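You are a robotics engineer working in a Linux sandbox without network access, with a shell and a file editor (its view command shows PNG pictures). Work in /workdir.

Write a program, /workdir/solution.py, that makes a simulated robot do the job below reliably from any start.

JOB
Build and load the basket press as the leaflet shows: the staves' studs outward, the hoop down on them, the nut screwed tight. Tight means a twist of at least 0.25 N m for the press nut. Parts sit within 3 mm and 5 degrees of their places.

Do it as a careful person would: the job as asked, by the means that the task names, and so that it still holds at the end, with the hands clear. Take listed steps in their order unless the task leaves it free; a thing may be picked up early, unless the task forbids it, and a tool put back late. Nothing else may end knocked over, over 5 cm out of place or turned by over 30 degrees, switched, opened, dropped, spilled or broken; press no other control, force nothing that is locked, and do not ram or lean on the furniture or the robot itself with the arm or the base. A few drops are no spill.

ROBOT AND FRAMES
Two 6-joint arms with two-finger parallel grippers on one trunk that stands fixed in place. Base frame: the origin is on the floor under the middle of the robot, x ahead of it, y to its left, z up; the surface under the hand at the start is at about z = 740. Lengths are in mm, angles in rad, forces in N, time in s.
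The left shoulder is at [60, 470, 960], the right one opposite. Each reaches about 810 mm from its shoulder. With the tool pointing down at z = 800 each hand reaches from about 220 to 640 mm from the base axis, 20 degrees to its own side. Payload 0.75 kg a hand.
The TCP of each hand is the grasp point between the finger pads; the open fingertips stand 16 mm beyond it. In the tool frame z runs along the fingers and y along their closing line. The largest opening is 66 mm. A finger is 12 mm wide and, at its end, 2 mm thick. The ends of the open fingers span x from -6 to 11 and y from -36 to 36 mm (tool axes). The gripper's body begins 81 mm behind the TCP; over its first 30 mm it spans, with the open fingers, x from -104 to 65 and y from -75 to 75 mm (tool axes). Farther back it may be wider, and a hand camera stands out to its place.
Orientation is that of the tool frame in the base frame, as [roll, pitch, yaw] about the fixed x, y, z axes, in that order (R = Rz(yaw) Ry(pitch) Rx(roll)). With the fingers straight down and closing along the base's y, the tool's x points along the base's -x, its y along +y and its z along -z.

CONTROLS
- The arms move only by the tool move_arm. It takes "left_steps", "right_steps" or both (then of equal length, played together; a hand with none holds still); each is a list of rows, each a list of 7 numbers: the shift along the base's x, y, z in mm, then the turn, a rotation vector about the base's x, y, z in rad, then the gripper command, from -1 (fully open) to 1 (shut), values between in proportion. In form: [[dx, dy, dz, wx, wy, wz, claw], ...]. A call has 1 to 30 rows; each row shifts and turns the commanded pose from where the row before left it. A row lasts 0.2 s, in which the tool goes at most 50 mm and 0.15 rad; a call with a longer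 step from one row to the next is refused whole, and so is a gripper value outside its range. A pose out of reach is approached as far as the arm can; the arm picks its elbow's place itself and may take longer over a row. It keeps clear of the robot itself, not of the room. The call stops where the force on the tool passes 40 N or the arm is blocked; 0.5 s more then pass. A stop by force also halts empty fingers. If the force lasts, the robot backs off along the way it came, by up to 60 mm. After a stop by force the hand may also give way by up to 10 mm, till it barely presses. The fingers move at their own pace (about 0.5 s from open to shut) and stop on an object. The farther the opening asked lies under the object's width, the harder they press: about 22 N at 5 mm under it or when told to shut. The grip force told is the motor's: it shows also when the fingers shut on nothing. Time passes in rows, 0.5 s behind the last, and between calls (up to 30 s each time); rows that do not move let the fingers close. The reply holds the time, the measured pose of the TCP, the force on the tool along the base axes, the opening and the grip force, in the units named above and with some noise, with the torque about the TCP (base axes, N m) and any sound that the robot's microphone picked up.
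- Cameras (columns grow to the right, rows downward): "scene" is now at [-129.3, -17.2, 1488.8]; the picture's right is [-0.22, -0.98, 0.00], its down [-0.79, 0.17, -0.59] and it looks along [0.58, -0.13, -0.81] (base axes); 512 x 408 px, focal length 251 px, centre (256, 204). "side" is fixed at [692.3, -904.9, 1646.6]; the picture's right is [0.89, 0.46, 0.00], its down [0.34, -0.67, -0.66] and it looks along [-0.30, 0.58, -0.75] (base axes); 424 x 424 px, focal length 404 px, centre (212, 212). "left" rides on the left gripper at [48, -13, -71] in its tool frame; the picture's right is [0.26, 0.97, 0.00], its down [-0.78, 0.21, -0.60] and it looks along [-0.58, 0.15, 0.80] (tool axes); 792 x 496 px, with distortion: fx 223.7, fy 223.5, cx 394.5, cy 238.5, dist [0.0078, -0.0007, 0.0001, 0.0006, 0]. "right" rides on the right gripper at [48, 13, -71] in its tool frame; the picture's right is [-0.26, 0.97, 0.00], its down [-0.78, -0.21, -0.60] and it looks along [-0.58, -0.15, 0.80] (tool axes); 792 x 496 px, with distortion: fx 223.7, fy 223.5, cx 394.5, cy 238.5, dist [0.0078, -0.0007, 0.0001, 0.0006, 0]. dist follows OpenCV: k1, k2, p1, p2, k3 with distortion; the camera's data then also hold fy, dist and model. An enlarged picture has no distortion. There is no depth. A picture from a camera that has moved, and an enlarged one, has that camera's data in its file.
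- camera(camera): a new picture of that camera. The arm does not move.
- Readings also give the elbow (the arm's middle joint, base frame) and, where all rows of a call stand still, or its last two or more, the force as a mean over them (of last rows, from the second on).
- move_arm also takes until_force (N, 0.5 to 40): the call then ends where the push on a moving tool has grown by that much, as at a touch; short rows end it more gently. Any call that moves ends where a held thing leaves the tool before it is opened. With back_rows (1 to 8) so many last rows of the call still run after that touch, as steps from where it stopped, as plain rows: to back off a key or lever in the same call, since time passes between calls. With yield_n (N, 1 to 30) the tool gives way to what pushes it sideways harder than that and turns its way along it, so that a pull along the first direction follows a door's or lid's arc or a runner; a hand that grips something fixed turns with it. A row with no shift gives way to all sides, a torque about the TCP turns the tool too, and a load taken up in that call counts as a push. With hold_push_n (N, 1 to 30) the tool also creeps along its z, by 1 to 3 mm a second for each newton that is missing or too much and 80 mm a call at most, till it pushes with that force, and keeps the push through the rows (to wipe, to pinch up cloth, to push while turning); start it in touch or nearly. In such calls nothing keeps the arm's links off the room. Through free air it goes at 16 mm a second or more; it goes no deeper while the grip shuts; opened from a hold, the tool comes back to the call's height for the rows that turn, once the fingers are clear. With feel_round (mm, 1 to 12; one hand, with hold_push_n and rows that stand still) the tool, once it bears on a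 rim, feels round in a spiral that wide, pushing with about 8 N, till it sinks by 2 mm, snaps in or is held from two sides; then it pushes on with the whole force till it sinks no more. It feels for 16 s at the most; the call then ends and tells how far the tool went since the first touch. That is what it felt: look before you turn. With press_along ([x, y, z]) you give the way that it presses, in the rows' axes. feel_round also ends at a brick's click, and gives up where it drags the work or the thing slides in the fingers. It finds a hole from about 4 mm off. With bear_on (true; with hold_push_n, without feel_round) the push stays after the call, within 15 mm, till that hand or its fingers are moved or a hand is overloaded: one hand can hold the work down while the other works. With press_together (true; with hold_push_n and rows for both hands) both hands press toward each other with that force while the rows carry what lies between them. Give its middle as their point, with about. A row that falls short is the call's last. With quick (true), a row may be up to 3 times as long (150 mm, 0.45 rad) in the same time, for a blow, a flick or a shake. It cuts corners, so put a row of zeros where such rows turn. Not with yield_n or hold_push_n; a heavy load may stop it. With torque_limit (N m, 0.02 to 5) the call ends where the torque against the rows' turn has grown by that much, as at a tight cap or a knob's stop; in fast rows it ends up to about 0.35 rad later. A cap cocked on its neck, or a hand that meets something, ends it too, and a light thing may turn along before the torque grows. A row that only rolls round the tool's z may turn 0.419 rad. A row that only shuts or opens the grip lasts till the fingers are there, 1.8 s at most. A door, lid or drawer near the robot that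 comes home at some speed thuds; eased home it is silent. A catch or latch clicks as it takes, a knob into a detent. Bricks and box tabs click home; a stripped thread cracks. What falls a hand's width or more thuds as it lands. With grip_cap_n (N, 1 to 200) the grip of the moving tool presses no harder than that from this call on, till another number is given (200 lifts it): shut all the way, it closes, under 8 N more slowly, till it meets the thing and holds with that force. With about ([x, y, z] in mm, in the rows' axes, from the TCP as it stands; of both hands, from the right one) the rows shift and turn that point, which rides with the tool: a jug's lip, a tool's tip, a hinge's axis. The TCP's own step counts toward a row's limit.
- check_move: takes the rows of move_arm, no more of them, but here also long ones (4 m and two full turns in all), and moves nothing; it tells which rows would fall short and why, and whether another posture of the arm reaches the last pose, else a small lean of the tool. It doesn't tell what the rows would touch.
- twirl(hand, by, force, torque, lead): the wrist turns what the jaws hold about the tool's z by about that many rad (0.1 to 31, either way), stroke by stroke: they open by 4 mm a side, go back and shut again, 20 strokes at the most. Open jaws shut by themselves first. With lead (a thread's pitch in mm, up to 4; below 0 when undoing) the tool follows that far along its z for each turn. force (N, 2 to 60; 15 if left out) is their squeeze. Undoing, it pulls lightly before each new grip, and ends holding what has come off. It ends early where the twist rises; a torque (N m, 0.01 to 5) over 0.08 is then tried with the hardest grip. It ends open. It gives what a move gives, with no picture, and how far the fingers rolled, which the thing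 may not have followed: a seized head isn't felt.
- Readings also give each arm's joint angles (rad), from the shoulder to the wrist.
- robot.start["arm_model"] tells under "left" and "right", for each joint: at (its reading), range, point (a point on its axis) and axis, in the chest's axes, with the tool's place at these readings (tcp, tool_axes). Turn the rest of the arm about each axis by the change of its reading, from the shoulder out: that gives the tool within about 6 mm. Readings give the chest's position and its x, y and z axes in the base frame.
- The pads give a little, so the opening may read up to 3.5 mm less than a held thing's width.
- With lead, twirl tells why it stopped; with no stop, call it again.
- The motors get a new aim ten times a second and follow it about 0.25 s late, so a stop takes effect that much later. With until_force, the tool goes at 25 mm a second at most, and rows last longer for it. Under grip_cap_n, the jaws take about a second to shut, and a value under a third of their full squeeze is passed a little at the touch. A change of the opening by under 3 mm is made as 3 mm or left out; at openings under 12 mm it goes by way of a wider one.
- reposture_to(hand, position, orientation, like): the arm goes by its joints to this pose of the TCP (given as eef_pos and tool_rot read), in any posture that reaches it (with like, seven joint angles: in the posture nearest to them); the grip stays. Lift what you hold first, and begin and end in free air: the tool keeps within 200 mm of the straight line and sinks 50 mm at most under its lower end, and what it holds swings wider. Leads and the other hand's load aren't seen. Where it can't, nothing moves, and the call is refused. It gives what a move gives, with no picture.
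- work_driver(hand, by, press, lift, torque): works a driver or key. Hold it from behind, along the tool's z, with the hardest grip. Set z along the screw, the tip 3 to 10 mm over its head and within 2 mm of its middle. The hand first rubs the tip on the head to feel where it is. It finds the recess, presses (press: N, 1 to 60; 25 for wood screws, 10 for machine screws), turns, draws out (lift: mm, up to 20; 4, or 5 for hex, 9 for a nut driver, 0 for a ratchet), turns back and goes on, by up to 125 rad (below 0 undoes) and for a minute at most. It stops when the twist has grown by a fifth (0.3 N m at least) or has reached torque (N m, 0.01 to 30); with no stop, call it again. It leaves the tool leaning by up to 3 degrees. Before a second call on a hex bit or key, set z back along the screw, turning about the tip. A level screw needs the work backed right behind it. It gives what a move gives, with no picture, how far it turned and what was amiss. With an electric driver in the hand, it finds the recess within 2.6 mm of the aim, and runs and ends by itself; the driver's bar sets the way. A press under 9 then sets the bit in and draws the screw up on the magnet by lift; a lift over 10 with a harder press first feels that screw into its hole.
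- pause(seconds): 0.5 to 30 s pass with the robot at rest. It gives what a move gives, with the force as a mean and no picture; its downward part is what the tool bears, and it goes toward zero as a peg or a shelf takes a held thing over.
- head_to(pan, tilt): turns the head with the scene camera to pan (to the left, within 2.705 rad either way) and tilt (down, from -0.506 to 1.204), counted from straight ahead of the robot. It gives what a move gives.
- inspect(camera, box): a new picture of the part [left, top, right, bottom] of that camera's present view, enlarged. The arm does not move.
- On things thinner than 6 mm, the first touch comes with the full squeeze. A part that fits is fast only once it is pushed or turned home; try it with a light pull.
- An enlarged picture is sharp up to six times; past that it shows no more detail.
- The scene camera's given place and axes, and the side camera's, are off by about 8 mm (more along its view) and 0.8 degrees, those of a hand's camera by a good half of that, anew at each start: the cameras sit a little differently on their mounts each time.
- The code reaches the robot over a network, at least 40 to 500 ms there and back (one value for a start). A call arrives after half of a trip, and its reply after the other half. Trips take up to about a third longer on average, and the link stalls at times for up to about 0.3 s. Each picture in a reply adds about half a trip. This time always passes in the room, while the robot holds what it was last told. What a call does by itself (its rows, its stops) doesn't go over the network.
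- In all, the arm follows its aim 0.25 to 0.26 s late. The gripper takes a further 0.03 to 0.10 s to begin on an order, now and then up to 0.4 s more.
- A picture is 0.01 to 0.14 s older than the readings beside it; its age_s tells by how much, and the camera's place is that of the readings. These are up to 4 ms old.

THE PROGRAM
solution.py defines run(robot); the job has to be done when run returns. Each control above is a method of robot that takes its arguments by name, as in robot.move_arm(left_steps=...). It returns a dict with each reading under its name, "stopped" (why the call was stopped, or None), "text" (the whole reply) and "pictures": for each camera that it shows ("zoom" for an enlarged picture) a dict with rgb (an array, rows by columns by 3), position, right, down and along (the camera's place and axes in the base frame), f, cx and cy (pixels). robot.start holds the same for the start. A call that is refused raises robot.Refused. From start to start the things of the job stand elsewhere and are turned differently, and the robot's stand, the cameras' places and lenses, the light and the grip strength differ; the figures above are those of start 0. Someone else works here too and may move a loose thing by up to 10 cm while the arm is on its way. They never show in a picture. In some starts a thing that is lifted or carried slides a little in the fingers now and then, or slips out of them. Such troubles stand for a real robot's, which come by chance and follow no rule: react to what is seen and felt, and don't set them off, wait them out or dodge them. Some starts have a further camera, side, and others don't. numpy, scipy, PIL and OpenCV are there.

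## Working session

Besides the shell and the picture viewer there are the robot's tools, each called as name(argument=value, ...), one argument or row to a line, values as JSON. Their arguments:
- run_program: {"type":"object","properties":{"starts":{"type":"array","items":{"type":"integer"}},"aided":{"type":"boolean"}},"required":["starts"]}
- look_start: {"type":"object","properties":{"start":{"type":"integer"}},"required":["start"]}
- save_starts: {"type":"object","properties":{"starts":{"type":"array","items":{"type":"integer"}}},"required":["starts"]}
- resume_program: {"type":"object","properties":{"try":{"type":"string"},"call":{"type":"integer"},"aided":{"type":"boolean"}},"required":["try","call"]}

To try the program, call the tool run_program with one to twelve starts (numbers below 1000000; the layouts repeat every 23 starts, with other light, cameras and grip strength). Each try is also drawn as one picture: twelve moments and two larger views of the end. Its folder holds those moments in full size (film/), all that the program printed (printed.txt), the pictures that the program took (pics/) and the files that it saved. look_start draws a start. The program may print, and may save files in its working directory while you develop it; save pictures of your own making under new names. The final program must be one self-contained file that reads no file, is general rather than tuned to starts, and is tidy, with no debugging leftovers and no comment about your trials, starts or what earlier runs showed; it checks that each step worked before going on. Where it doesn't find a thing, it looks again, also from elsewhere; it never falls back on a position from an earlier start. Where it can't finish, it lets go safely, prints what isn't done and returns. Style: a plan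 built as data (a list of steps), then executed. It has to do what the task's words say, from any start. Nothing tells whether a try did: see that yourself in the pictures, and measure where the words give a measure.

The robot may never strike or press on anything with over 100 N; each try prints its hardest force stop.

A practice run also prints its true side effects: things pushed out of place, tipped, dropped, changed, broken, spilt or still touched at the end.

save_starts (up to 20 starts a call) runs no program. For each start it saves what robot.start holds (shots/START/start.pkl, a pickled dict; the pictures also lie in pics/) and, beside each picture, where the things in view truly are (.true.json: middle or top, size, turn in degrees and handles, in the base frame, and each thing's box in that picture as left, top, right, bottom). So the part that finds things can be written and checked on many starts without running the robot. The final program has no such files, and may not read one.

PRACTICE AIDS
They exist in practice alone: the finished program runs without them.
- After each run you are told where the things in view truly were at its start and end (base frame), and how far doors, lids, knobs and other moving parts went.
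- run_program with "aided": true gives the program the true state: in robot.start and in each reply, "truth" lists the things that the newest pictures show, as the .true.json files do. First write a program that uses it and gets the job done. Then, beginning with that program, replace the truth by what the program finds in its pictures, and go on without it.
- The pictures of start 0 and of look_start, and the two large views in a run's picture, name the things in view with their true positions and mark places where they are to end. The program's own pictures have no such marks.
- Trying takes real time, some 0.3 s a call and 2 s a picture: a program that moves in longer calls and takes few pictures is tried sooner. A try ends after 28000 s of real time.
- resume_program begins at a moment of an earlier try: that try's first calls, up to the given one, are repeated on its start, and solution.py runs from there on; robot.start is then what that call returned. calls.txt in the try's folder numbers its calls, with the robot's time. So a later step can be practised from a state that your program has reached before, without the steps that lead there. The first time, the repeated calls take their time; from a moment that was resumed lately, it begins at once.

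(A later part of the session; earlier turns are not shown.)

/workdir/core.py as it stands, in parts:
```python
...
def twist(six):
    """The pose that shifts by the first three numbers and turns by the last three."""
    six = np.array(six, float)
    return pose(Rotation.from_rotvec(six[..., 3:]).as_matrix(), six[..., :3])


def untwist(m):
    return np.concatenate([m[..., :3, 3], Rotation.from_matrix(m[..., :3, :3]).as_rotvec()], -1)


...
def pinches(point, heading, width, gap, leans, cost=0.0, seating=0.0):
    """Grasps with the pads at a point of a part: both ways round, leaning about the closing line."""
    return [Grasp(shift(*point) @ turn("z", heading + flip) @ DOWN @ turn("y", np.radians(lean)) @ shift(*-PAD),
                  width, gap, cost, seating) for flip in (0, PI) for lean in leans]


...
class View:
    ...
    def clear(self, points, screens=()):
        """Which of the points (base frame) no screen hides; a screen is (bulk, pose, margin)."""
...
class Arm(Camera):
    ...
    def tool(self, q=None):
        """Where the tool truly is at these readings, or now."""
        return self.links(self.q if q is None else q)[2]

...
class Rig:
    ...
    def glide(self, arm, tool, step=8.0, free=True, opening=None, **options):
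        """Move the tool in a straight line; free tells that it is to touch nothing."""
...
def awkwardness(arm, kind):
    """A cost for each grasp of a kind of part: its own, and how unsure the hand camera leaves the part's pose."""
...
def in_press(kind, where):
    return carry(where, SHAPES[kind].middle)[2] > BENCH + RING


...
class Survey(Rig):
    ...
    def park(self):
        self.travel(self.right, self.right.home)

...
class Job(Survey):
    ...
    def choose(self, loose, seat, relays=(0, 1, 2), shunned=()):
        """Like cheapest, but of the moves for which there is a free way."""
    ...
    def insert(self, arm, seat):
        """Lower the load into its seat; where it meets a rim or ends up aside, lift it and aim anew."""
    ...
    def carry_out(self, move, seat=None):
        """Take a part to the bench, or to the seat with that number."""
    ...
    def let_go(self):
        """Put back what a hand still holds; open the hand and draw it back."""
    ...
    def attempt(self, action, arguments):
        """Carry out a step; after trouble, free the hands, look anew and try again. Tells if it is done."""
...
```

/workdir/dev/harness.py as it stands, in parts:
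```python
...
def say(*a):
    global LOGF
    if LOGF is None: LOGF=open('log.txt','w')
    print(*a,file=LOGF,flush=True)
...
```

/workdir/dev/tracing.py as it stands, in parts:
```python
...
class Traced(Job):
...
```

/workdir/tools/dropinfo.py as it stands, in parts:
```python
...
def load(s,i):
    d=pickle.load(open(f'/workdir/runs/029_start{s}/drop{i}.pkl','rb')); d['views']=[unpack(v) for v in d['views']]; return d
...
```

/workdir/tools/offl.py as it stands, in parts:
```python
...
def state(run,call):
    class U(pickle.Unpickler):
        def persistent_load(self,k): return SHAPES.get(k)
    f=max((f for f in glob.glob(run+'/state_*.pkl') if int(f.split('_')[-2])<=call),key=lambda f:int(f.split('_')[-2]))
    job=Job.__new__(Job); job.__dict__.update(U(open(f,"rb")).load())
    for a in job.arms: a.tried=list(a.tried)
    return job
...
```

```bash
cd /workdir; cat src/2_parts.py src/7_plan.py
```

```text
# ---------------------------------------------------------------- the things of the job

BENCH = 740.0                             # the bench top, in the base frame
FLOOR, RING, SPINDLE = 50.0, 66.0, 188.5  # the press's floor, its ring of slots, its spindle's tip
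LEAFLET_LEAN = 0.4


def press_shape():
    gusset = prism([(51.6, 18.4), (62.3, 18.4), (62.3, 25.8), (51.6, 21.37)], FLOOR, RING)
    gusset = np.vstack([gusset, carry(turn("z", PI / 4), gusset * (1, -1, 1))])
    feet = around(cuboid(80.5, 117.3, -11.9, 11.9, 0, 6.5), 3)
    return Shape(wall(48.7, 51.6, FLOOR, RING, 8) + wall(62.3, 66.8, FLOOR, RING, 8) + around(gusset, 8)
                 + ring((86.8, FLOOR), (93.2, FLOOR), (95.8, 64), (90.5, 64), sides=40)
                 + [lathe((93.48, FLOOR), (60, 38), sides=40), lathe((6.95, FLOOR), (6.95, 98.7)),
                    lathe((7.1, 98.7), (7.1, SPINDLE - 2), (5.1, SPINDLE)),
                    cuboid(-5.6, 5.6, -48.7, 48.7, FLOOR, 61.5)] + feet,
                 3, feet + [lathe((60, 0), (97, 45), (97, RING), sides=16), cuboid(-118, -90, -7, 7, 38, 56),
                            lathe((7.3, RING), (7.3, SPINDLE), sides=12)])


def rack_shape():
    xs = [-115] + [55 * k + s for k in (-1.5, -0.5, 0.5, 1.5) for s in (-19, 19)] + [115]
    bars = [cuboid(-115, 115, a, b, 0, 23.7) for a, b in ((-55, -36), (-24, 24), (36, 55))]
    posts = [cuboid(a, b, y - 6, y + 6, 0, 23.7) for a, b in zip(xs[::2], xs[1::2]) for y in (-30, 30)]
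    return Shape(bars + posts, 3, [cuboid(-115, 115, -55, 55, 0, 24)])


SHAPES = {
    "press": press_shape(),
    "rack": rack_shape(),
    "leaflet": Shape([np.vstack([cuboid(0, 200, -216, 216, 0, 1), cuboid(110, 125, -216, 216, 280, 281)])], 8),
    "parcel": Shape([np.vstack(mirrored(prism([(45.5, -18), (45.5, -7.5), (19.6, 18.4)], 0.4, 79)))]),
    "stave": Shape([np.vstack(mirrored([(17.85, y, z) for y, z in
                                        ((-4.9, 0), (4.9, 0), (4.9, 98.5), (2, 104), (-4.9, 104))])),
                    cuboid(-6.8, 6.8, 4.9, 9.8, 67.7, 73.6)]),
    "hoop": Shape(wall(63, 66.1, 0, 15.6, 8) + mirrored(cuboid(66.1, 91.8, -3, 3, 0, 15.6)), 3),
    "board": Shape(mirrored(prism([(8.4, -24.9), (50.4, -24.9), (50.4, -4.8), (20.8, 24.8), (8.4, 24.8)], 0, 11.8))
                   + [cuboid(-8.4, 8.4, -17.3, 24.8, 0, 11.8), cuboid(-6.7, 6.7, -9.4, 18, 11.8, 26.3)]),
    "block": Shape([cuboid(-12.9, 12.9, -33.8, 33.8, 0, 25.6)]),
    "nut": Shape([lathe((28.1, 0), (28.1, 3.7), sides=32), lathe((13.1, 3.7), (13.1, 24))]
                 + wall(7.1, 13, 24, 25.9, 24) + mirrored(cuboid(11.2, 29.5, -2.9, 2.9, 10.4, 30.8))),
}

# How the two log tints (red over blue, green over both) of each thing differ from the bench's.
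TINTS = {"press": (-0.4, 0.5), "rack": (-0.55, 0.0), "parcel": (0.24, 0.09),
         "stave": (0.38, 0.11), "hoop": (0.3, -0.45), "board": (0.2, 0.07), "block": (0.05, -0.13), "nut": (0.5, 0.3)}

DOWN = turn("y", PI)                      # the tool with its fingers straight down
PAD = np.array([4.0, 0.0, 9.0])           # the middle of the finger pads, in the tool frame

Grasp = namedtuple("Grasp", "pose width gap cost seating")  # seating: a further cost for work in the press
Kind = namedtuple("Kind", "grasps rests seats twins entries gate slack play leeway ends tips berth drop",
                  defaults=[1, [], 0, -1.5])


def pinches(point, heading, width, gap, leans, cost=0.0, seating=0.0):
    """Grasps with the pads at a point of a part: both ways round, leaning about the closing line."""
    return [Grasp(shift(*point) @ turn("z", heading + flip) @ DOWN @ turn("y", np.radians(lean)) @ shift(*-PAD),
                  width, gap, cost, seating) for flip in (0, PI) for lean in leans]


def lying(kind, *turns):
    """Poses in which a part touches the bench once it is spun and then tilted by so many degrees."""
    shape = SHAPES[kind]
    poses = [turn("x", tilt) @ turn("z", spin) @ shift(*-shape.middle) for spin, tilt in np.radians(turns)]
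    return [shift(z=-carry(where, shape.corners)[:, 2].min()) @ where for where in poses]


LEANS = range(-75, 76, 15)
SAME, HALF_TURN = np.eye(4), turn("z", PI)


def telltale(kind, count, turns):
    """The last solids of a shape, the rest of it, and turns of the part that only those solids tell apart."""
    solids = SHAPES[kind].solids
    return Shape(solids[-count:], 1.5), Bulk(solids[:-count]), np.array(turns)


TELLTALES = {"stave": telltale("stave", 1, [a @ b for a, b in product((SAME, shift(z=104) @ DOWN), (SAME, HALF_TURN))]),
             "press": telltale("press", 4, turn("z", np.arange(8) * PI / 4)),
             "hoop": telltale("hoop", 2, turn("z", np.arange(4) * PI / 4)),
             "nut": telltale("nut", 2, turn("z", np.arange(18) * PI / 18))}

HUB_GRASP = pinches((0, 0, 16), -0.4, 26, 7, [0])[0]  # askew, so that the wings stop a slip
PITCH, NUT_HOME, TIGHT = 2.0, FLOOR + 118, 0.45   # the thread's pitch, the blocks' top, the twist aimed at (N m)

# grasps: in the part's frame. rests: how it can lie on the bench. seats: its places in the press's frame.
# twins: turns that make no difference there. entries: where it may hover before it goes in, from its seat.
# gate: the height over its seat at which it gets narrow. slack: how well it has to be centred there.
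# play: how far off it may seem when it is down. leeway: how far off it may be once it is let go.
# ends: at how many turns about its own y it looks alike. tips: poses from which it settles upright.
# berth: how much farther from the spindle it passes the gate.
# drop: how far over its seat it is let go; over 0 where a fingertip would else meet the part beside it.
# The hoop is best pinched along its radius: held by the sides of an ear, it can swing down in a weak grip.
KINDS = {
    "parcel": Kind(
        grasps=[g for x in (-15, 0, 15) for g in pinches((x, 0, 71), 0, 36.4, 5, LEANS, 0.3 * (x != 0))
                + pinches((x, 0, 76), 0, 36.4, 4, LEANS, 1.2)],
        rests=[SAME, *lying("parcel", (0, 90), (0, -90))], ends=2,
        seats=[turn("z", side * PI / 2) @ shift(0, 27.5, FLOOR) for side in (1, -1)],
        twins=[SAME], entries=[(0, 16, 34), (0, 6, 100)], gate=16, slack=1.0, play=1.2, leeway=1.8),
    "stave": Kind(
        grasps=pinches((0, 0, 92), 0, 10, 7, LEANS) + pinches((0, 0, 91), PI / 2, 36, 5, LEANS, 2.5, 4)
        + [g for x in (-10, 10) for g in pinches((x, 0, 94), 0, 10, 7, (-68, -52, 52, 68), 0.6)]
        + pinches((0, 0, 50), 0, 10, 7, (-110, -90, -70, 70, 90, 110), 3, 5)
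        + [g for y, z in product((-5, 5), (30, 55, 85))
           for g in pinches((0, y, z), PI / 2, 36, 5, range(-150, 151, 12), 3, 5)],
        rests=[SAME, *lying("stave", (0, 90), (0, -85.9), (90, 90), (-90, 90))], ends=2,
        seats=[turn("z", k * PI / 4) @ shift(0, 57, FLOOR) for k in range(8)],
        twins=[SAME], entries=[(0, 18, 36), (0, 0, 40), (0, 0, 120)], gate=16, slack=0.7, play=3.5, leeway=4.2),
    "hoop": Kind(
        grasps=[g for x in (-77.4, 77.4) for g in pinches((x, 0, 15), PI / 2, 28.8, 5, LEANS)]
        + [g for a in np.arange(8) * PI / 4 if abs(np.cos(a)) < 0.9
           for g in pinches((64.5 * np.cos(a), 64.5 * np.sin(a), 14), a + PI / 2, 3, 6, LEANS, 1.0, 1.0)]
        + [g for x in (-77, 77) for g in pinches((x, 0, 9.5), 0, 6, 6, LEANS, 7)],
        rests=[SAME], ends=2, seats=[turn("z", PI / 2) @ shift(z=FLOOR + 73.8)],
        twins=[SAME, HALF_TURN], entries=[(0, 0, 52), (0, 0, 80)], gate=29, slack=1.0, play=2.0, leeway=2.2, drop=24),
    "board": Kind(
        grasps=[g for y in (-1.5, 5) for g in pinches((0, y, 21), PI / 2, 13.4, 6, LEANS, 0.7 * (y > 0))]
        + [g for x in (-14, 14) for g in pinches((x, 0, 6), 0, 49.7, 5, (-150, -135, -125, 125, 135, 150, 180), 3, 9)],
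        rests=[SAME, *lying("board", (0, 90), (0, 180))], tips=lying("board", *product((90, -90), (55, 70))),
        seats=[turn("z", side * PI / 2) @ shift(0, 25.5, FLOOR + 80) for side in (1, -1)],
        twins=[SAME], entries=[(0, 14, 42), (0, 0, 75)], gate=24, slack=0.8, play=3.0, leeway=1.9, berth=0.5),
    "block": Kind(
        grasps=[g for y in (-21, 21) for g in pinches((0, y, 24), PI / 2, 26, 4, LEANS, 0.2)]
        + pinches((0, 0, 16), PI / 2, 26, 6, LEANS),
        rests=[SAME, *lying("block", (0, 90), (0, -90))], ends=4,
        seats=[shift(-side / 2, side * 21.3, FLOOR + 92) @ turn("z", PI / 2) for side in (1, -1)],
        twins=[SAME, HALF_TURN], entries=[(12, 0, 32), (-12, 0, 32), (0, 0, 62)], gate=14.5, slack=0.9, play=1.4,
        leeway=1.6, berth=1.5, drop=2.0),
    "nut": Kind(
        grasps=[g for a in (-0.45, 0, 0.45) for g in pinches((0, 0, 16), a, 26, 6, LEANS, 2 * abs(a))]
        + [g for x in (-22, 22) for g in pinches((x, 0, 23), 0, 6, 6, LEANS, 2.0)]
        + pinches((0, 0, 17), PI / 2, 59, 3.5, range(-168, 181, 12), 3, 9)
        + [g._replace(pose=turn("z", side * PI / 2 + a) @ turn("x", -PI / 2) @ g.pose) for side, a in
           product((0, 2), (-0.5, 0, 0.5)) for g in pinches((0, -1.85, 22), 0, 3.7, 4, (-25, 0, 25), 3, 9)],
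        rests=[SAME, *lying("nut", (0, 124), (0, -124), (0, 180))], tips=lying("nut", *product((0, 180), (30, 50))),
        seats=[shift(z=SPINDLE - 9)], twins=[turn("z", k * PI / 6) for k in range(12)],
        entries=[(0, 0, 28)], gate=9, slack=0.7, play=2.0, leeway=2.2),
}


# ---------------------------------------------------------------- keeping clear, and choosing grasps

Load = namedtuple("Load", "thing grasp held origin")  # held: its pose in the tool frame; origin: the tool's, at first
Move = namedtuple("Move", "cost thing arm grasp swivel goal")
RELAY = 1.3                                        # the cost of setting a part down on its way
SWIVELS = np.array([(0, 0), *product(np.array([-1, 1, -2, 2, -3, 3]) / 4.5, (0, -4, 4))])  # how askew and aside
IN_HAND = np.array([2.5, 1, 2.5, 0.02, 0.05, 0.03])  # how a part may shift and turn between the pads
CARES = [(25, 0.12), (16, 0.05), (10, 0), (4, 0), (0, 0)]  # the room kept on a way, and how it grows from its ends
LIFT = 25                                          # how far a part is lifted before it is carried
LET_GO = 4.5                                       # how far each finger opens to let go


def gaps(middles, radii, obstacles, most=40.0, floor=BENCH):
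    """For rows of balls, the least gap to any obstacle (bulk, pose) and to the bench."""
    least = np.minimum(most, (middles[..., 2] - radii).min(1) - floor)
    low, high = (middles - radii[:, None]).min(1), (middles + radii[:, None]).max(1)
    for bulk, where in obstacles:
        corners = carry(where, bulk.corners)
        rows = np.flatnonzero(((low < corners.max(0) + most) & (high > corners.min(0) - most)).all(1))
        if len(rows):
            local = carry(inv(where), middles[rows])
            boxed = np.maximum(bulk.low - local, local - bulk.high).max(2)
            row, ball = np.nonzero(boxed - radii < least[rows, None])
            np.minimum.at(least, rows[row], bulk.distance(local[row, ball]) - radii[ball])
    return least


def clearance(arm, q, opening, obstacles, load=None):
    """How far the hand, forearm and load keep from everything, for rows of readings."""
    middles, radii = arm.balls(q, opening)
    if load:
        points = load.thing.shape.points[::2]
        middles = np.concatenate([middles, carry(arm.tool(q) @ load.held, points)], 1)
        radii = np.r_[radii, np.zeros(len(points))]
    return gaps(middles, radii, obstacles)


def route(arm, start, goal, opening, obstacles, load, cares=CARES):
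    """Readings to pass through on the way to a goal, well above the bench and clear of everything; or None."""
    ends, probes = np.array([start, goal]), [(0, 0, 110), (0, 0, 0), (0, 70, -90)]
    tips = carry(arm.tool(ends), probes)
    room = np.minimum(clearance(arm, ends, opening, obstacles, load), 25)

    @lru_cache(maxsize=None)
    def free(a, b, margin, widening):
        q = np.linspace(a, b, int(np.abs(np.subtract(b, a)).max() / 0.02) + 2)
        away = length(carry(arm.tool(q), probes)[:, None] - tips).max(2)
        need = np.minimum(margin, (room - 2 + widening * away).min(1))
        low = np.minimum(BENCH + 135, (tips[:, 1, 2] - 5 + 0.8 * np.maximum(away - 25, 0)).min(1))
        return (arm.tool(q)[:, 2, 3] > low).all() and all(
            (clearance(arm, q[k::3], opening, obstacles, load) > need[k::3]).all() for k in range(min(3, len(q))))

    def detours(q, *care):
        """Straight ways out from one end, as lists of readings."""
        tool = arm.tool(q)
        inward = unit((arm.shoulder - tool)[:3, 3] * (1, 1, 0))
        steps = [inward * back + (0, 0, up) for up in (45, 90, 140, 200, 260) for back in (0, 30, 70, 120, 200)]
        steps += [carry(turn("z", k * PI / 2), 25 * inward) + (0, 0, 70) for k in (1, 2, 3)]
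        found = arm.solve(pose(at=steps + [-tool[:3, 2] * back for back in (50, 100)]) @ tool)
        return [()] + [(tuple(p),) for p in found[within_reach(found) > -0.03] if free(tuple(q), tuple(p), *care)]

    def effort(stops):
        return length(np.diff(stops, axis=0) * (1, 1.5, 1, 0.4, 0.4, 0.1)).sum() + 0.05 * len(stops)

    for care in cares:
        for middle in ((), (tuple(arm.solve(arm.home)),)):
            ways = [(tuple(start), *a, *middle, *b, tuple(goal))
                    for a, b in product(detours(start, *care), detours(goal, *care))]
            for stops in sorted(ways, key=effort):
                if all(free(a, b, *care) for a, b in zip(stops, stops[1:])):
                    return np.array(stops[1:])
    return None


def delivery(arm, start, load, goal, obstacles, cares=CARES):
    """A route with a load to the first free entry of its goal, or None."""
    kind = load.thing.kind
    for entry in KINDS[kind].entries if in_press(kind, goal) else [(0, 0, LIFT)]:
        q = arm.solve(beside(goal, entry) @ inv(load.held))
        if within_reach(q) > -0.03 and clearance(arm, q[None], load.grasp.width, obstacles, load) > 4:
            stops = route(arm, start, q, load.grasp.width, obstacles, load, cares)
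            if stops is not None:
                return stops
    return None


def backed(tool, mm=48):
    return tool @ shift(z=-mm)


def raised(arm, tool):
    """A tool pose as far over the given one as the arm reaches, up to a hand's width."""
    tools = shift(z=np.array([110, 90, 70, 50, 35, 25])) @ tool
    return tools[np.argmax(np.r_[within_reach(arm.solve(tools[:-1])) > -0.03, True])]


def off_bench(arm, tools):
    """For which tool poses the hand's body keeps off the bench."""
    balls = arm.hand()
    return (tools[..., 2, :3] @ balls[:, :3].T + tools[..., 2, 3:] > BENCH + 0.5 + 1.25 * balls[:, 3]).all(-1)


def strain(arm, tools):
    """A cost of tool poses from reach and lean alone; infinite if they cannot be used."""
    q, lifted, back = (arm.solve(t) for t in (tools, shift(z=LIFT) @ tools, backed(tools)))
    spare = np.minimum(np.minimum(within_reach(q), within_reach(lifted)), within_reach(back))
    lean = np.arccos(np.clip(-tools[..., 2, 2], -1, 1))
    cost = 0.6 * lean ** 2 + 4 * np.maximum(0.2 - spare, 0)
    usable = (spare > 0) & (lean < 1.4) & (np.abs(back - q).max(-1) < 0.9) & off_bench(arm, tools)
    return np.where(usable, cost, np.inf)


def way_in(tool):
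    return backed(tool, np.array([0, 12, 28, 48]))


def way_down(tool):
    return shift(z=np.array([0, 9, 18, 27])) @ tool


def crowding(arm, tools, opening, obstacles, least):
    """A cost of how near the hand comes to other things at these poses."""
    middles, radii = arm.balls(arm.solve(tools), opening)
    if (middles[..., 2] - 1.25 * radii).min() < BENCH + min(0.5, 2 * least):
        return np.inf
    gap = gaps(middles, radii, obstacles, 12.0, floor=0).min()
    return 0.08 * (12 - gap) if gap > least else np.inf


@lru_cache(maxsize=None)
def awkwardness(arm, kind):
    """A cost for each grasp of a kind of part: its own, and how unsure the hand camera leaves the part's pose."""
    costs, shape, blank = [], SHAPES[kind], np.zeros((*arm.size[::-1] // 4, 3))
    for grasp in KINDS[kind].grasps:
        view = View(blank, arm.f / 4, arm.centre / 4, grasp.pose @ arm.lens(), fingers(grasp.pose, grasp.width, 3))
        pads = grasp.pose @ shift(*PAD)
        points, _, normals = sight(view, shape, SAME, most=9999)
        lever = levers(view, pads, points, normals) * IN_HAND
        values, axes = np.linalg.eigh(lever.T @ lever + np.eye(6))
        doubts = [apart(shape, SAME, pads @ twist(step) @ inv(pads)) for step in (axes / np.sqrt(values)).T * IN_HAND]
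        costs.append(grasp.cost + 0.5 * max(length(doubts) - 1.2, 0))
    return np.array(costs)


def swivelled(tool, angle, aside=0.0):
    """A tool pose turned about the upright through its pads, and shifted along its closing line."""
    pads = pose(at=(tool @ shift(*PAD))[..., :3, 3])
    return pads @ turn("z", angle) @ inv(pads) @ tool @ shift(y=aside)


def breadth(grasp, angle):
    """How far apart the fingers are when they meet a part askew."""
    return grasp.width / np.cos(angle) + 16 * np.abs(np.tan(angle))


def spread_for(grasp, swivel):
    """The opening with which the fingers close in on a grasp."""
    return min(WIDEST, breadth(grasp, swivel[0]) + 2 * grasp.gap + 16 * abs(swivel[0]))


def taking(arm, thing, obstacles, bound):
    """For each grasp, the cost of taking a thing by it, and by how much the hand has to swivel the thing."""
    grasps, height = KINDS[thing.kind].grasps, thing.corners()[:, 2].min() - BENCH
    where = shift(z=max(0, -height)) @ thing.where
    tools = swivelled(where @ np.array([grasp.pose for grasp in grasps])[:, None], *SWIVELS.T)
    costs = strain(arm, tools) + awkwardness(arm, thing.kind)[:, None] + np.sqrt(np.abs(SWIVELS)) @ (4, 0.05)
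    costs += 1.5 * np.array([[arm.tried.count((thing.kind, k))] for k in range(len(grasps))])
    hemmed, with_it = height > 30, (obstacles + [(thing.shape.bulk, where)], 1)
    costs[:, 1:] += np.inf if hemmed else 0
    least, swivels = np.full(len(grasps), float(bound)), np.zeros((len(grasps), 2))
    for k, j in zip(*np.unravel_index(np.argsort(costs, axis=None), costs.shape)):
        if costs[k, j] < min(least[k], least.min() + 0.8 if j else bound):
            cost = costs[k, j] + crowding(arm, way_in(tools[k, j]), spread_for(grasps[k], SWIVELS[j]),
                                          *(with_it if j else (obstacles, -1 if hemmed else 2)))
            if cost < least[k]:
                least[k], swivels[k] = cost, SWIVELS[j]
    return np.where(least < bound, least, np.inf), swivels


def in_press(kind, where):
    return carry(where, SHAPES[kind].middle)[2] > BENCH + RING


def parting(kind, goal):
    """Where a part is let go that is to end at a goal."""
    return shift(z=max(KINDS[kind].drop, 0) * in_press(kind, goal)) @ goal


def putting(arm, kind, goals, costs, obstacles, before):
    """For each grasp, the cost of putting a part at the best of the goals, and that goal's number."""
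    grasps = KINDS[kind].grasps
    least, chosen = np.full(len(grasps), np.inf), np.zeros(len(grasps), int)
    for k in np.argsort(before):
        if before[k] + costs.min() < least.min() + 1.5:
            totals = strain(arm, goals @ grasps[k].pose) + costs + before[k]
            if in_press(kind, goals[0]):
                entries = goals[:, None] @ pose(at=KINDS[kind].entries) @ grasps[k].pose
                totals += np.where(within_reach(arm.solve(entries)).max(1) > 0.02, grasps[k].seating, np.inf)
            for j in np.argsort(totals)[:12]:
                if totals[j] < least[k]:
                    tool, width = parting(kind, goals[j]) @ grasps[k].pose, grasps[k].width
                    cost = totals[j] + max(crowding(arm, way_in(tool), width + 2 * LET_GO, obstacles, 0),
                                           crowding(arm, way_down(tool), width, obstacles, 0))
                    if cost < least[k]:
                        least[k], chosen[k] = cost, j
    return least, chosen


def best_move(arm, thing, goals, costs, obstacles, bound):
    """The cheapest way under a bound for an arm to take a thing to one of the goals, or None."""
    before, swivels = taking(arm, thing, obstacles, bound - costs.min())
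    if in_press(thing.kind, goals[0]):
        before[swivels.any(1) & [grasp.width > 15 for grasp in KINDS[thing.kind].grasps]] = np.inf
    totals, chosen = putting(arm, thing.kind, goals, costs, obstacles, before)
    k = np.argmin(totals)
    return Move(totals[k], thing, arm, k, swivels[k], goals[chosen[k]]) if totals[k] < bound else None


def resting_places(arm, kind, stage, goals, costs, obstacles, bench):
    """Free places to set a part down in a given way, with the cost of taking it on to one of the goals."""
    shape, rest = SHAPES[kind], at_rest(kind, stage)
    grasps = np.array([grasp.pose for grasp in KINDS[kind].grasps])
    before = np.where(off_bench(arm, rest @ grasps) & ((rest @ grasps)[:, 2, 2] < -0.3), awkwardness(arm, kind), np.inf)
    onward = putting(arm, kind, goals, costs, obstacles, before)[0]
    good = np.argsort(onward)[:8]
    if np.isinf(onward.min()):
        return np.zeros((0, 4, 4)), np.zeros(0)
    spots = prism(np.mgrid[200:700:20, -600:400:20].reshape(2, -1).T, BENCH)
    spots = spots[(bench.distance(spots) < -12) & (gaps(spots[:, None], np.zeros(1), obstacles, 25.0, floor=0) > 20)]
    places = (pose(at=spots)[:, None] @ turn("z", np.arange(12) * PI / 6) @ stage).reshape(-1, 4, 4)
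    settled = places @ inv(stage) @ shift(z=-BENCH) @ rest
    totals = (strain(arm, settled[:, None] @ grasps[good]) + onward[good]).min(1)
    places, settled, totals = (values[np.isfinite(totals)] for values in (places, settled, totals))
    points = shape.points[::len(shape.points) // 40]
    room = gaps(carry(settled, points), np.zeros(len(points)), obstacles, 50.0, floor=0)
    totals += RELAY * (1 + length(stage[2, :3] - rest[2, :3])) + 0.025 * (50 - room)
    return places[room > 14], totals[room > 14]


def flicks(thing):
    """Ways (cost, fingertip's path, part's poses) to stand up a lying parcel, over the lower edge of an end."""
    face = np.sign(thing.where[2, 1])
    for end in (-1, 1) if thing.kind == "parcel" and abs(thing.where[2, 1]) > 0.85 else ():
        foot = thing.where @ pose(np.array([(0, end * face, 0), (0, 0, face), (end, 0, 0)]),
                                  (0, -18.2 * face, 39.7 * (1 + end)))
        tipped = foot @ turn("y", np.linspace(0, np.arccos(-foot[2, 0]), 6))
        if foot[2, 0] < 0.15:
            path = [*carry(tipped[:-1], [(-11, 0, 39.5)]), carry(levelled(foot, foot[2, 3]), (48, 0, 24))]
            yield 0, np.vstack(path), tipped @ inv(foot) @ thing.where


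def shoves(thing):
    """Like flicks: ways to push a part along the bench."""
    middle, corners = thing.frame()[:3, 3], thing.corners()
    for along in turn("z", np.arange(16) * PI / 8)[:, :3, 0] if corners[:, 2].min() < BENCH + 10 else ():
        rear = ((corners - middle) @ along).min()
        path = np.outer(rear + np.linspace(-22, 45, 16), along) + (*middle[:2], BENCH + 15)
        yield 5, path, pose(at=np.outer(np.arange(4) * 15, along)) @ thing.where


def best_nudge(arms, thing, obstacles, bench):
    """The best way to move a part with the shut fingers' tip: cost, part, arm, and the tool's poses."""
    best, points = (np.inf, thing, None, None), thing.shape.points[::4]
    for cost, path, places in [*flicks(thing), *shoves(thing)]:
        room = gaps(carry(places, points), np.zeros(len(points)), obstacles, 60.0, floor=0)
        outside = bench.distance(carry(places, thing.shape.middle[None])[:, 0])
        if room[1:].min() < min(2, room[0] - 1) or outside[-1] > max(0, outside[0] - 10):
            continue
        heading = turn("z", np.arctan2(*(path[-1] - path[0])[1::-1]))
        for arm, lean, aside, spin in product(arms, np.arange(4) / 4, np.arange(-3, 4) / 4, np.arange(4) * PI / 2):
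            hand = heading @ turn("x", aside) @ turn("y", -lean if cost else lean) @ turn("z", spin) @ DOWN
            tools = pose(hand[:3, :3], path) @ shift(-4.7, 0, -16)
            total = cost + strain(arm, tools).max() + 0.05 * (60 - room[-1]) + (lean == 0)
            if total < best[0]:
                total += crowding(arm, np.vstack([way_in(tools[0]), tools]), 0, obstacles, 7)
                best = min(best, (total, thing, arm, tools), key=lambda way: way[0])
    return best


def viewpoints(arm, target, taken, count):
    """Readings, unlike each other and those taken before, at which the hand camera looks down at a target."""
    rng, chosen = np.random.default_rng(2), []
    spin, lean, roll, distance = rng.uniform((-PI, 0, -PI, 260), (PI, 0.8, PI, 430), (3000, 4)).T
    tools = turn("z", spin) @ turn("y", lean) @ turn("z", roll) @ DOWN
    lens = tools @ arm.lens()
    gaze = lens[:, :3, :3] @ unit(np.array([0, -0.62, 1]))
    tools[:, :3, 3] = target - gaze * distance[:, None] - lens[:, :3, 3]
    q, hand = arm.solve(tools), carry(tools, np.vstack([PALM.corners, (0, 0, 16), (65, 0, -70)]))
    q = q[(within_reach(q) > 0.1) & (gaze[:, 2] < -0.6) & (hand[..., 1] * arm.side > -330).all(1)
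          & ((hand[..., 2] > BENCH + SPINDLE + 50) & (hand[..., 0] > 130) & (hand[..., 0] < 600)).all(1)]
    while len(q) and len(chosen) < count:
        chosen.append(q[np.argmax(length((q[:, None] - [*taken, *chosen]) * (3, 2, 2, 1.5, 1.5, 0.6)).min(1))])
    return sorted(chosen, key=lambda stop: stop[5])


def stroke(arm, nut):
    """Tool poses that turn the nut on by up to half a turn, leaning outward no more than the reach needs."""
    hub, angles = pose(at=carry(nut, (0, 0, 16))), np.linspace(0, PI, 29)
    outward = turn("z", np.arctan2(*(hub - arm.shoulder)[1::-1, 3]))
    best = (0, [])
    for lean, flip in product(np.arange(5) * 0.07, (SAME, HALF_TURN)):
        tools = (hub @ outward @ turn("y", -lean) @ inv(hub @ outward) @ nut @ flip
                 @ turn("z", -angles) @ shift(z=-angles * PITCH / (2 * PI)) @ HUB_GRASP.pose)
        q = arm.solve(tools)
        good = np.minimum(within_reach(q), within_reach(arm.solve(backed(tools, 30)))) > 0.01
        count = np.argmin(np.r_[good & (q[:, 5] >= q[0, 5]), False])
        best = max(best, (count - 30 * lean, tools[:count]), key=lambda option: option[0])
    if len(best[1]) < 8:
        raise Trouble("the nut cannot be turned from here")
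    return best[1]
```

```bash
cd /workdir; cat dev/tracing.py; cat > dev/hoopl.py <<'EOF'
"""Dev only: let the hoop go badly, and see it led home."""
from tracing import *
def main(robot,errors):
    core.TRIES=3; job=Traced(robot); arm=job.right; own=list(KINDS['hoop'].grasps)
    rel=Job.release; conf=Traced.confirm; state={}
    def release(s,a):
        if in_press('hoop',a.load.thing.where) and state.get('e') is not None:
            e=np.array(state.pop('e'))*[1,1,1,1/57,1/57,1/57]
            m=a.tool()@a.load.held; s.glide(a,m@twist(e)@inv(a.load.held),step=3,free=False); say('RES jitter',(e*[1,1,1,57,57,57]).round(1)); state['force']=True
        rel(s,a)
    def confirm(s,camera,thing,seat,doubt=0.0):
        r=conf(s,camera,thing,seat,doubt); say('RES confirm',r,untwist(inv(seat)@thing.where).round(2))
        if state.pop('force',False): return False
        return r
    Traced.release=release; Traced.confirm=confirm
    for c,e in enumerate(errors):
        state['e']=e
        ok=job.attempt('fill',('hoop',0)); say('RES cycle',c,ok)
        if not ok or c==len(errors)-1: break
        hoop=next(t for t in job.things if t.kind=='hoop')
        KINDS['hoop'].grasps[:]=own+[g for x in (-77,77) for g in pinches((x,0,9.5),0,6,6,LEANS,2.0)]; hoop.seat=None; awkwardness.cache_clear(); hoop.moves=0
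        try:
            move,_=job.choose([hoop],0,(1,)); job.carry_out(move)
        except Trouble as e:
            say('RES off TROUBLE',e); job.let_go(); break
        KINDS['hoop'].grasps[:]=own; arm.tried.clear(); awkwardness.cache_clear()
    job.park()
EOF
cat > solution.py <<'EOF'
import sys
sys.path.insert(0,'/workdir/dev')
from hoopl import main
def run(robot): main(robot,[(0,0,0,0,0,0),(0,0,3,0,-7,0),(2,2,2,4,4,3),(0,0,2,0,0,6)])
EOF
```

```text
"""Dev only: a Job that logs what it does."""
from harness import *
import traceback, copy
class Counting:
    def __init__(s,robot,n=0): s.robot=robot; s.n=n; s.start=robot.start; s.Refused=robot.Refused; s.time=robot.start['time_s']; s.last=None
    def __getattr__(s,name):
        f=getattr(s.robot,name)
        def call(**k):
            r=f(**k); s.n+=1; s.time=r.get('time_s',s.time)
            if name!='inspect': s.last=r
            if r.get('stopped'): say('   STOPPED',s.n,r['stopped'])
            for line in r['text'].split('\n'):
                if 'sound' in line.lower() or 'hear' in line.lower(): say('   SOUND',s.n,line[:200])
            return r
        return call
FITS=[]
def wrapfit(name):
    f=getattr(core,name)
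    def g(views,bodies,frame,spread,*a,**k):
        top=not wrapfit.depth; wrapfit.depth+=1
        try: fit=f(views,bodies,frame,spread,*a,**k)
        finally: wrapfit.depth-=1
        if top and not wrapfit.quiet: FITS.append((views[0] if isinstance(views,list) else views,[(s,fit.motion@w) for s,w in bodies],fit,six(inv(frame)@fit.motion@frame),a[0] if a else ()))
        return fit
    setattr(core,name,g)
wrapfit.depth=0; wrapfit.quiet=False
wrapfit('align'); wrapfit('hunt')
def flush(tag,n):
    if not FITS: return
    imgs={}; txt=[]
    for i,(v,b,fit,m,scr) in enumerate(FITS):
        imgs[id(v)]=overlay(v,b,scr,col=[(0,255,255),(255,255,0),(255,0,255)][i%3],img=imgs.get(id(v))); txt.append('%.2f/%d %s'%(fit.share,fit.count,m.round(1)))
    for k,im in enumerate(imgs.values()): cv2.imwrite('o%04d%s_%s.jpg'%(n,'abcdefghijklmnopqrstuvwxyz'[k%26] if k else '',tag),im,[cv2.IMWRITE_JPEG_QUALITY,88])
    say('  ',n,tag,' | '.join(txt[:4])); FITS.clear()
class Traced(Job):
    def __init__(s,robot):
        s.robot=Counting(robot); s.resumed=s.restore()
        if not s.resumed: super().__init__(s.robot)
    def dump(s):
        r=s.robot; d={k:v for k,v in s.__dict__.items() if k!='robot'}
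        class P(pickle.Pickler):
            def persistent_id(self,o):
                for k,v in SHAPES.items():
                    if o is v: return k
                if isinstance(o,np.ndarray) and o.size>300000: return 'big'
        with open('state_%04d_%.1f.pkl'%(r.n,r.time),'wb') as f: P(f).dump(d)
    def restore(s):
        class U(pickle.Unpickler):
            def persistent_load(self,k): return SHAPES.get(k)
        c=[]
        for f in glob.glob('/workdir/runs/*/state_*.pkl'):
            t=float(f[:-4].split('_')[-1])
            if abs(t-s.robot.time)<1.5 and s.robot.time>0:
                d=U(open(f,'rb')).load(); c.append((max(round(length(a.chain(a.q)[2][:3,3]-s.robot.start[a.name+'_eef_pos'])/3) for a in d['arms']),-os.path.getmtime(f),f,d))
        if not c: return False
        e,_,f,d=min(c,key=lambda c:c[:2]); say('restored',f,e); s.__dict__.update(d); s.robot.n=int(f.split('_')[-2]); return True
def hook(name,text=None):
    f=getattr(Job,name)
    def g(s,*a,**k):
        top=not hook.depth; hook.depth+=1
        try: r=f(s,*a,**k)
        finally:
            hook.depth-=1
            if top: flush(name,s.robot.n)
        if text: say('     ',text(s,r,*a))
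        return r
    setattr(Traced,name,g)
hook.depth=0
hook('locate'); hook('in_hand'); hook('sighting'); hook('confirm',lambda s,r,arm,thing,seat,*a:'sits %s %s'%(r,six(inv(seat)@thing.where).round(1))); hook('gauge',lambda s,r,arm,seat:'off %s held %s w %.1f F %s'%((s.offset(arm,r)*[1,1,1,57.3,57.3,57.3]).round(1),six(arm.load.grasp.pose@arm.load.held).round(1),arm.width,arm.force))
def _choose(s,loose,seat,*a):
    if not loose: return None,0
    s.dump(); t0=time.time(); m,more=Job.choose(s,loose,seat,*a); kind=loose[0].kind
    if not m: return m,more
    g=KINDS[kind].grasps[m.grasp]
    say('==',s.robot.n,kind,seat,m.arm.name,'from',m.thing.where[:3,3].round(),'to',m.goal[:3,3].round(),'more',more,'cost %.1f'%m.cost,'w',g.width,'pad',(g.pose@shift(*PAD))[:3,3].round(),'lean %.0f'%np.degrees(np.arccos(-.9999*(m.goal@g.pose)[2,2])),'swivel %.2f %d'%tuple(m.swivel),'%.1fs'%(time.time()-t0))
    return m,more
Traced.choose=_choose
def _settle(s,arm,tool,*a,**k):
    n=s.robot.n; r=Job.settle(s,arm,tool,*a,**k)
    if not r: say('      settle',r,s.robot.n-n,six(inv(tool)@arm.tool()).round(1))
    return r
Traced.settle=_settle

_route=core.route
def route2(arm,goal,*a):
    t0=time.time(); r=_route(arm,goal,*a)
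    if time.time()-t0>1.5 or r is None or len(r)>3: say('      route',None if r is None else len(r),'%.1fs'%(time.time()-t0))
    return r
core.route=route2

def start_no():
    return int(os.getcwd().split('start')[-1])
def pack(v): return dict(png=cv2.imencode('.png',v.rgb)[1],f=v.f,centre=v.centre,camera=v.camera,screens=v.screens)
def unpack(d): return View(cv2.imdecode(d['png'],1),d['f'],d['centre'],d['camera'],d['screens'])
def names(bodies): return [(next(k for k,v in SHAPES.items() if v is s),w) for s,w in bodies]
_inv=core.inventory; NINV=[0]
def inv2(views,known,wanted,middle,hints=()):
    NINV[0]+=1; t0=time.time()
    pickle.dump(dict(views=[pack(v) for v in views],known=names(known),wanted=wanted),open('stock%d.pkl'%NINV[0],'wb'))
    wrapfit.quiet=True; things,missing=_inv(views,known,wanted,middle,hints); wrapfit.quiet=False
    cv2.imwrite('stock%d.jpg'%NINV[0],overlay(views[0],known+[t.body() for t in things]))
    T=truth_things(start_no()%23); o=[]
    for t in things:
        u=min(T,key=lambda u:length(u.frame()[:3,3]-t.frame()[:3,3])); e=six(inv(u.where)@t.where); sym=t.kind in('hoop','block','nut')
        if u.kind!=t.kind or length(e[:3])>12 or min(abs(e[5]),abs(abs(e[5])-180) if sym else 999)>5: o.append('%s%s~%s%s'%(t.kind,t.where[:3,3].round(),u.kind,e.round()))
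    say('STOCK',NINV[0],len(views),'views missing',missing,'odd',*o,'%.0fs'%(time.time()-t0))
    return things,missing
core.inventory=inv2
def _find(s):
    wrapfit.quiet=True; pan=Job.panorama
    def p2(self):
        v=pan(self); pickle.dump(pack(v),open('pan.pkl','wb')); return v
    Traced.panorama=p2
    try: Job.find_fixtures(s)
    finally: wrapfit.quiet=False; del Traced.panorama
    say('FIX',[(n,six(w)[[0,1,5]].round()) for n,w in names(s.fixtures())])
Traced.find_fixtures=_find
def _cal(s):
    try: Job.calibrate(s)
    finally: say('CAL',len(s.calibration.sightings),'median %.2f'%np.median(np.abs(s.calibration.residual)),'max',np.abs(s.calibration.residual).max(1).round(1),six(s.press)[[0,1,5]])
Traced.calibrate=_cal
def _attempt(s,action,arguments):
    if s.resumed and action in('find_fixtures','calibrate','take_stock') and (s.bench or action=='find_fixtures' or (action=='calibrate' and len(s.calibration.sightings)>10)): return True
    say('##',s.robot.n,action,*arguments,'t=%.0f'%s.robot.time); s.dump()
    return Job.attempt(s,action,arguments)
Traced.attempt=_attempt
def _print(*a):
    say('PRINT',*a)
    if sys.exc_info()[0]: say('    at',' < '.join(f.name for f in traceback.extract_tb(sys.exc_info()[2])[::-1] if 'core' in f.filename))
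    print(*[str(x)[:90] for x in a])
core.print=_print
def _let_go(s):
    s.dump(); Job.let_go(s)
Traced.let_go=_let_go
def main(robot):
    t0=time.time(); job=Traced(robot)
    core.Job=lambda robot:job
    try: core.run(robot)
    except Exception: say(traceback.format_exc()); raise
    say('END',job.robot.n,'calls t=%.0f real %.0f'%(job.robot.time,time.time()-t0))

def _grip(s,arm,opening,*a):
    Job.grip(s,arm,opening,*a)
    if opening==0: say('      grip',s.robot.n,'w',arm.width,'F',arm.force)
Traced.grip=_grip
Traced.offset=lambda s,arm,goal: untwist(inv(goal) @ arm.tool() @ arm.load.held)

def _play(s,arm,aims,*a,**k):
    r=Job.play(s,arm,aims,*a,**k)
    if sys._getframe(1).f_code.co_name=='tighten': say('      twist',s.robot.n,'q6 %.3f aim %.3f T %.2f'%(arm.q[5],arm.aim[5],arm.torque),'z %.1f'%arm.tool()[2,3],'F',arm.force)
    return r
Traced.play=_play
```

resume_program(
  try="051_start135",
  call=374,
)

```text
start 135: the program ran to its end; ended at 1101 s after 214 calls; force stops 0; side effects: none; picture: runs/059_start135/film.png
truly, at the start (base frame, mm): oak stave middle [429.0, -126.0, 792.0], turned -159.0 degrees; oak stave middle [557.0, -304.0, 792.0], turned 45.0 degrees; oak stave middle [318.0, -335.0, 792.0], turned -10.0 degrees; oak stave middle [270.0, -267.0, 792.0], turned -177.0 degrees; oak stave middle [303.0, 147.0, 792.0], turned -78.0 degrees; oak stave middle [579.0, 151.0, 792.0], turned -54.0 degrees; oak stave middle [343.0, 100.0, 792.0], turned -177.0 degrees; oak stave middle [305.0, 41.0, 792.0], turned -33.0 degrees; iron hoop middle [494.0, -444.0, 748.0], turned 175.0 degrees; pomace parcel middle [382.0, -42.0, 780.0], turned 91.0 degrees; half board middle [316.0, -537.0, 753.0], turned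 2.0 degrees; press block middle [297.0, -743.0, 753.0], turned -117.0 degrees; pomace parcel middle [539.0, -178.0, 780.0], turned 153.0 degrees; half board middle [599.0, -695.0, 753.0], turned 29.0 degrees; press block middle [655.0, -525.0, 753.0], turned 67.0 degrees; press nut middle [273.0, -67.0, 756.0], turned 174.0 degrees
truly, at the end (base frame, mm): oak stave middle [472.0, -208.0, 842.0], turned 135.0 degrees; oak stave middle [490.0, -250.0, 842.0], turned 90.0 degrees; oak stave middle [472.0, -292.0, 842.0], turned 45.0 degrees; oak stave middle [430.0, -191.0, 842.0], turned 180.0 degrees; oak stave middle [430.0, -309.0, 842.0], turned 0.0 degrees; oak stave middle [388.0, -292.0, 842.0], turned -45.0 degrees; oak stave middle [370.0, -250.0, 842.0], turned -90.0 degrees; oak stave middle [388.0, -208.0, 842.0], turned -135.0 degrees; iron hoop middle [430.0, -248.0, 872.0], turned -90.0 degrees; pomace parcel middle [457.0, -249.0, 830.0], turned -90.0 degrees; half board middle [316.0, -537.0, 753.0], turned 2.0 degrees; press block middle [297.0, -743.0, 753.0], turned -117.0 degrees; pomace parcel middle [403.0, -249.0, 830.0], turned 90.0 degrees; half board middle [599.0, -695.0, 753.0], turned 29.0 degrees; press block middle [655.0, -525.0, 753.0], turned 67.0 degrees; press nut middle [273.0, -67.0, 756.0], turned 174.0 degrees
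```

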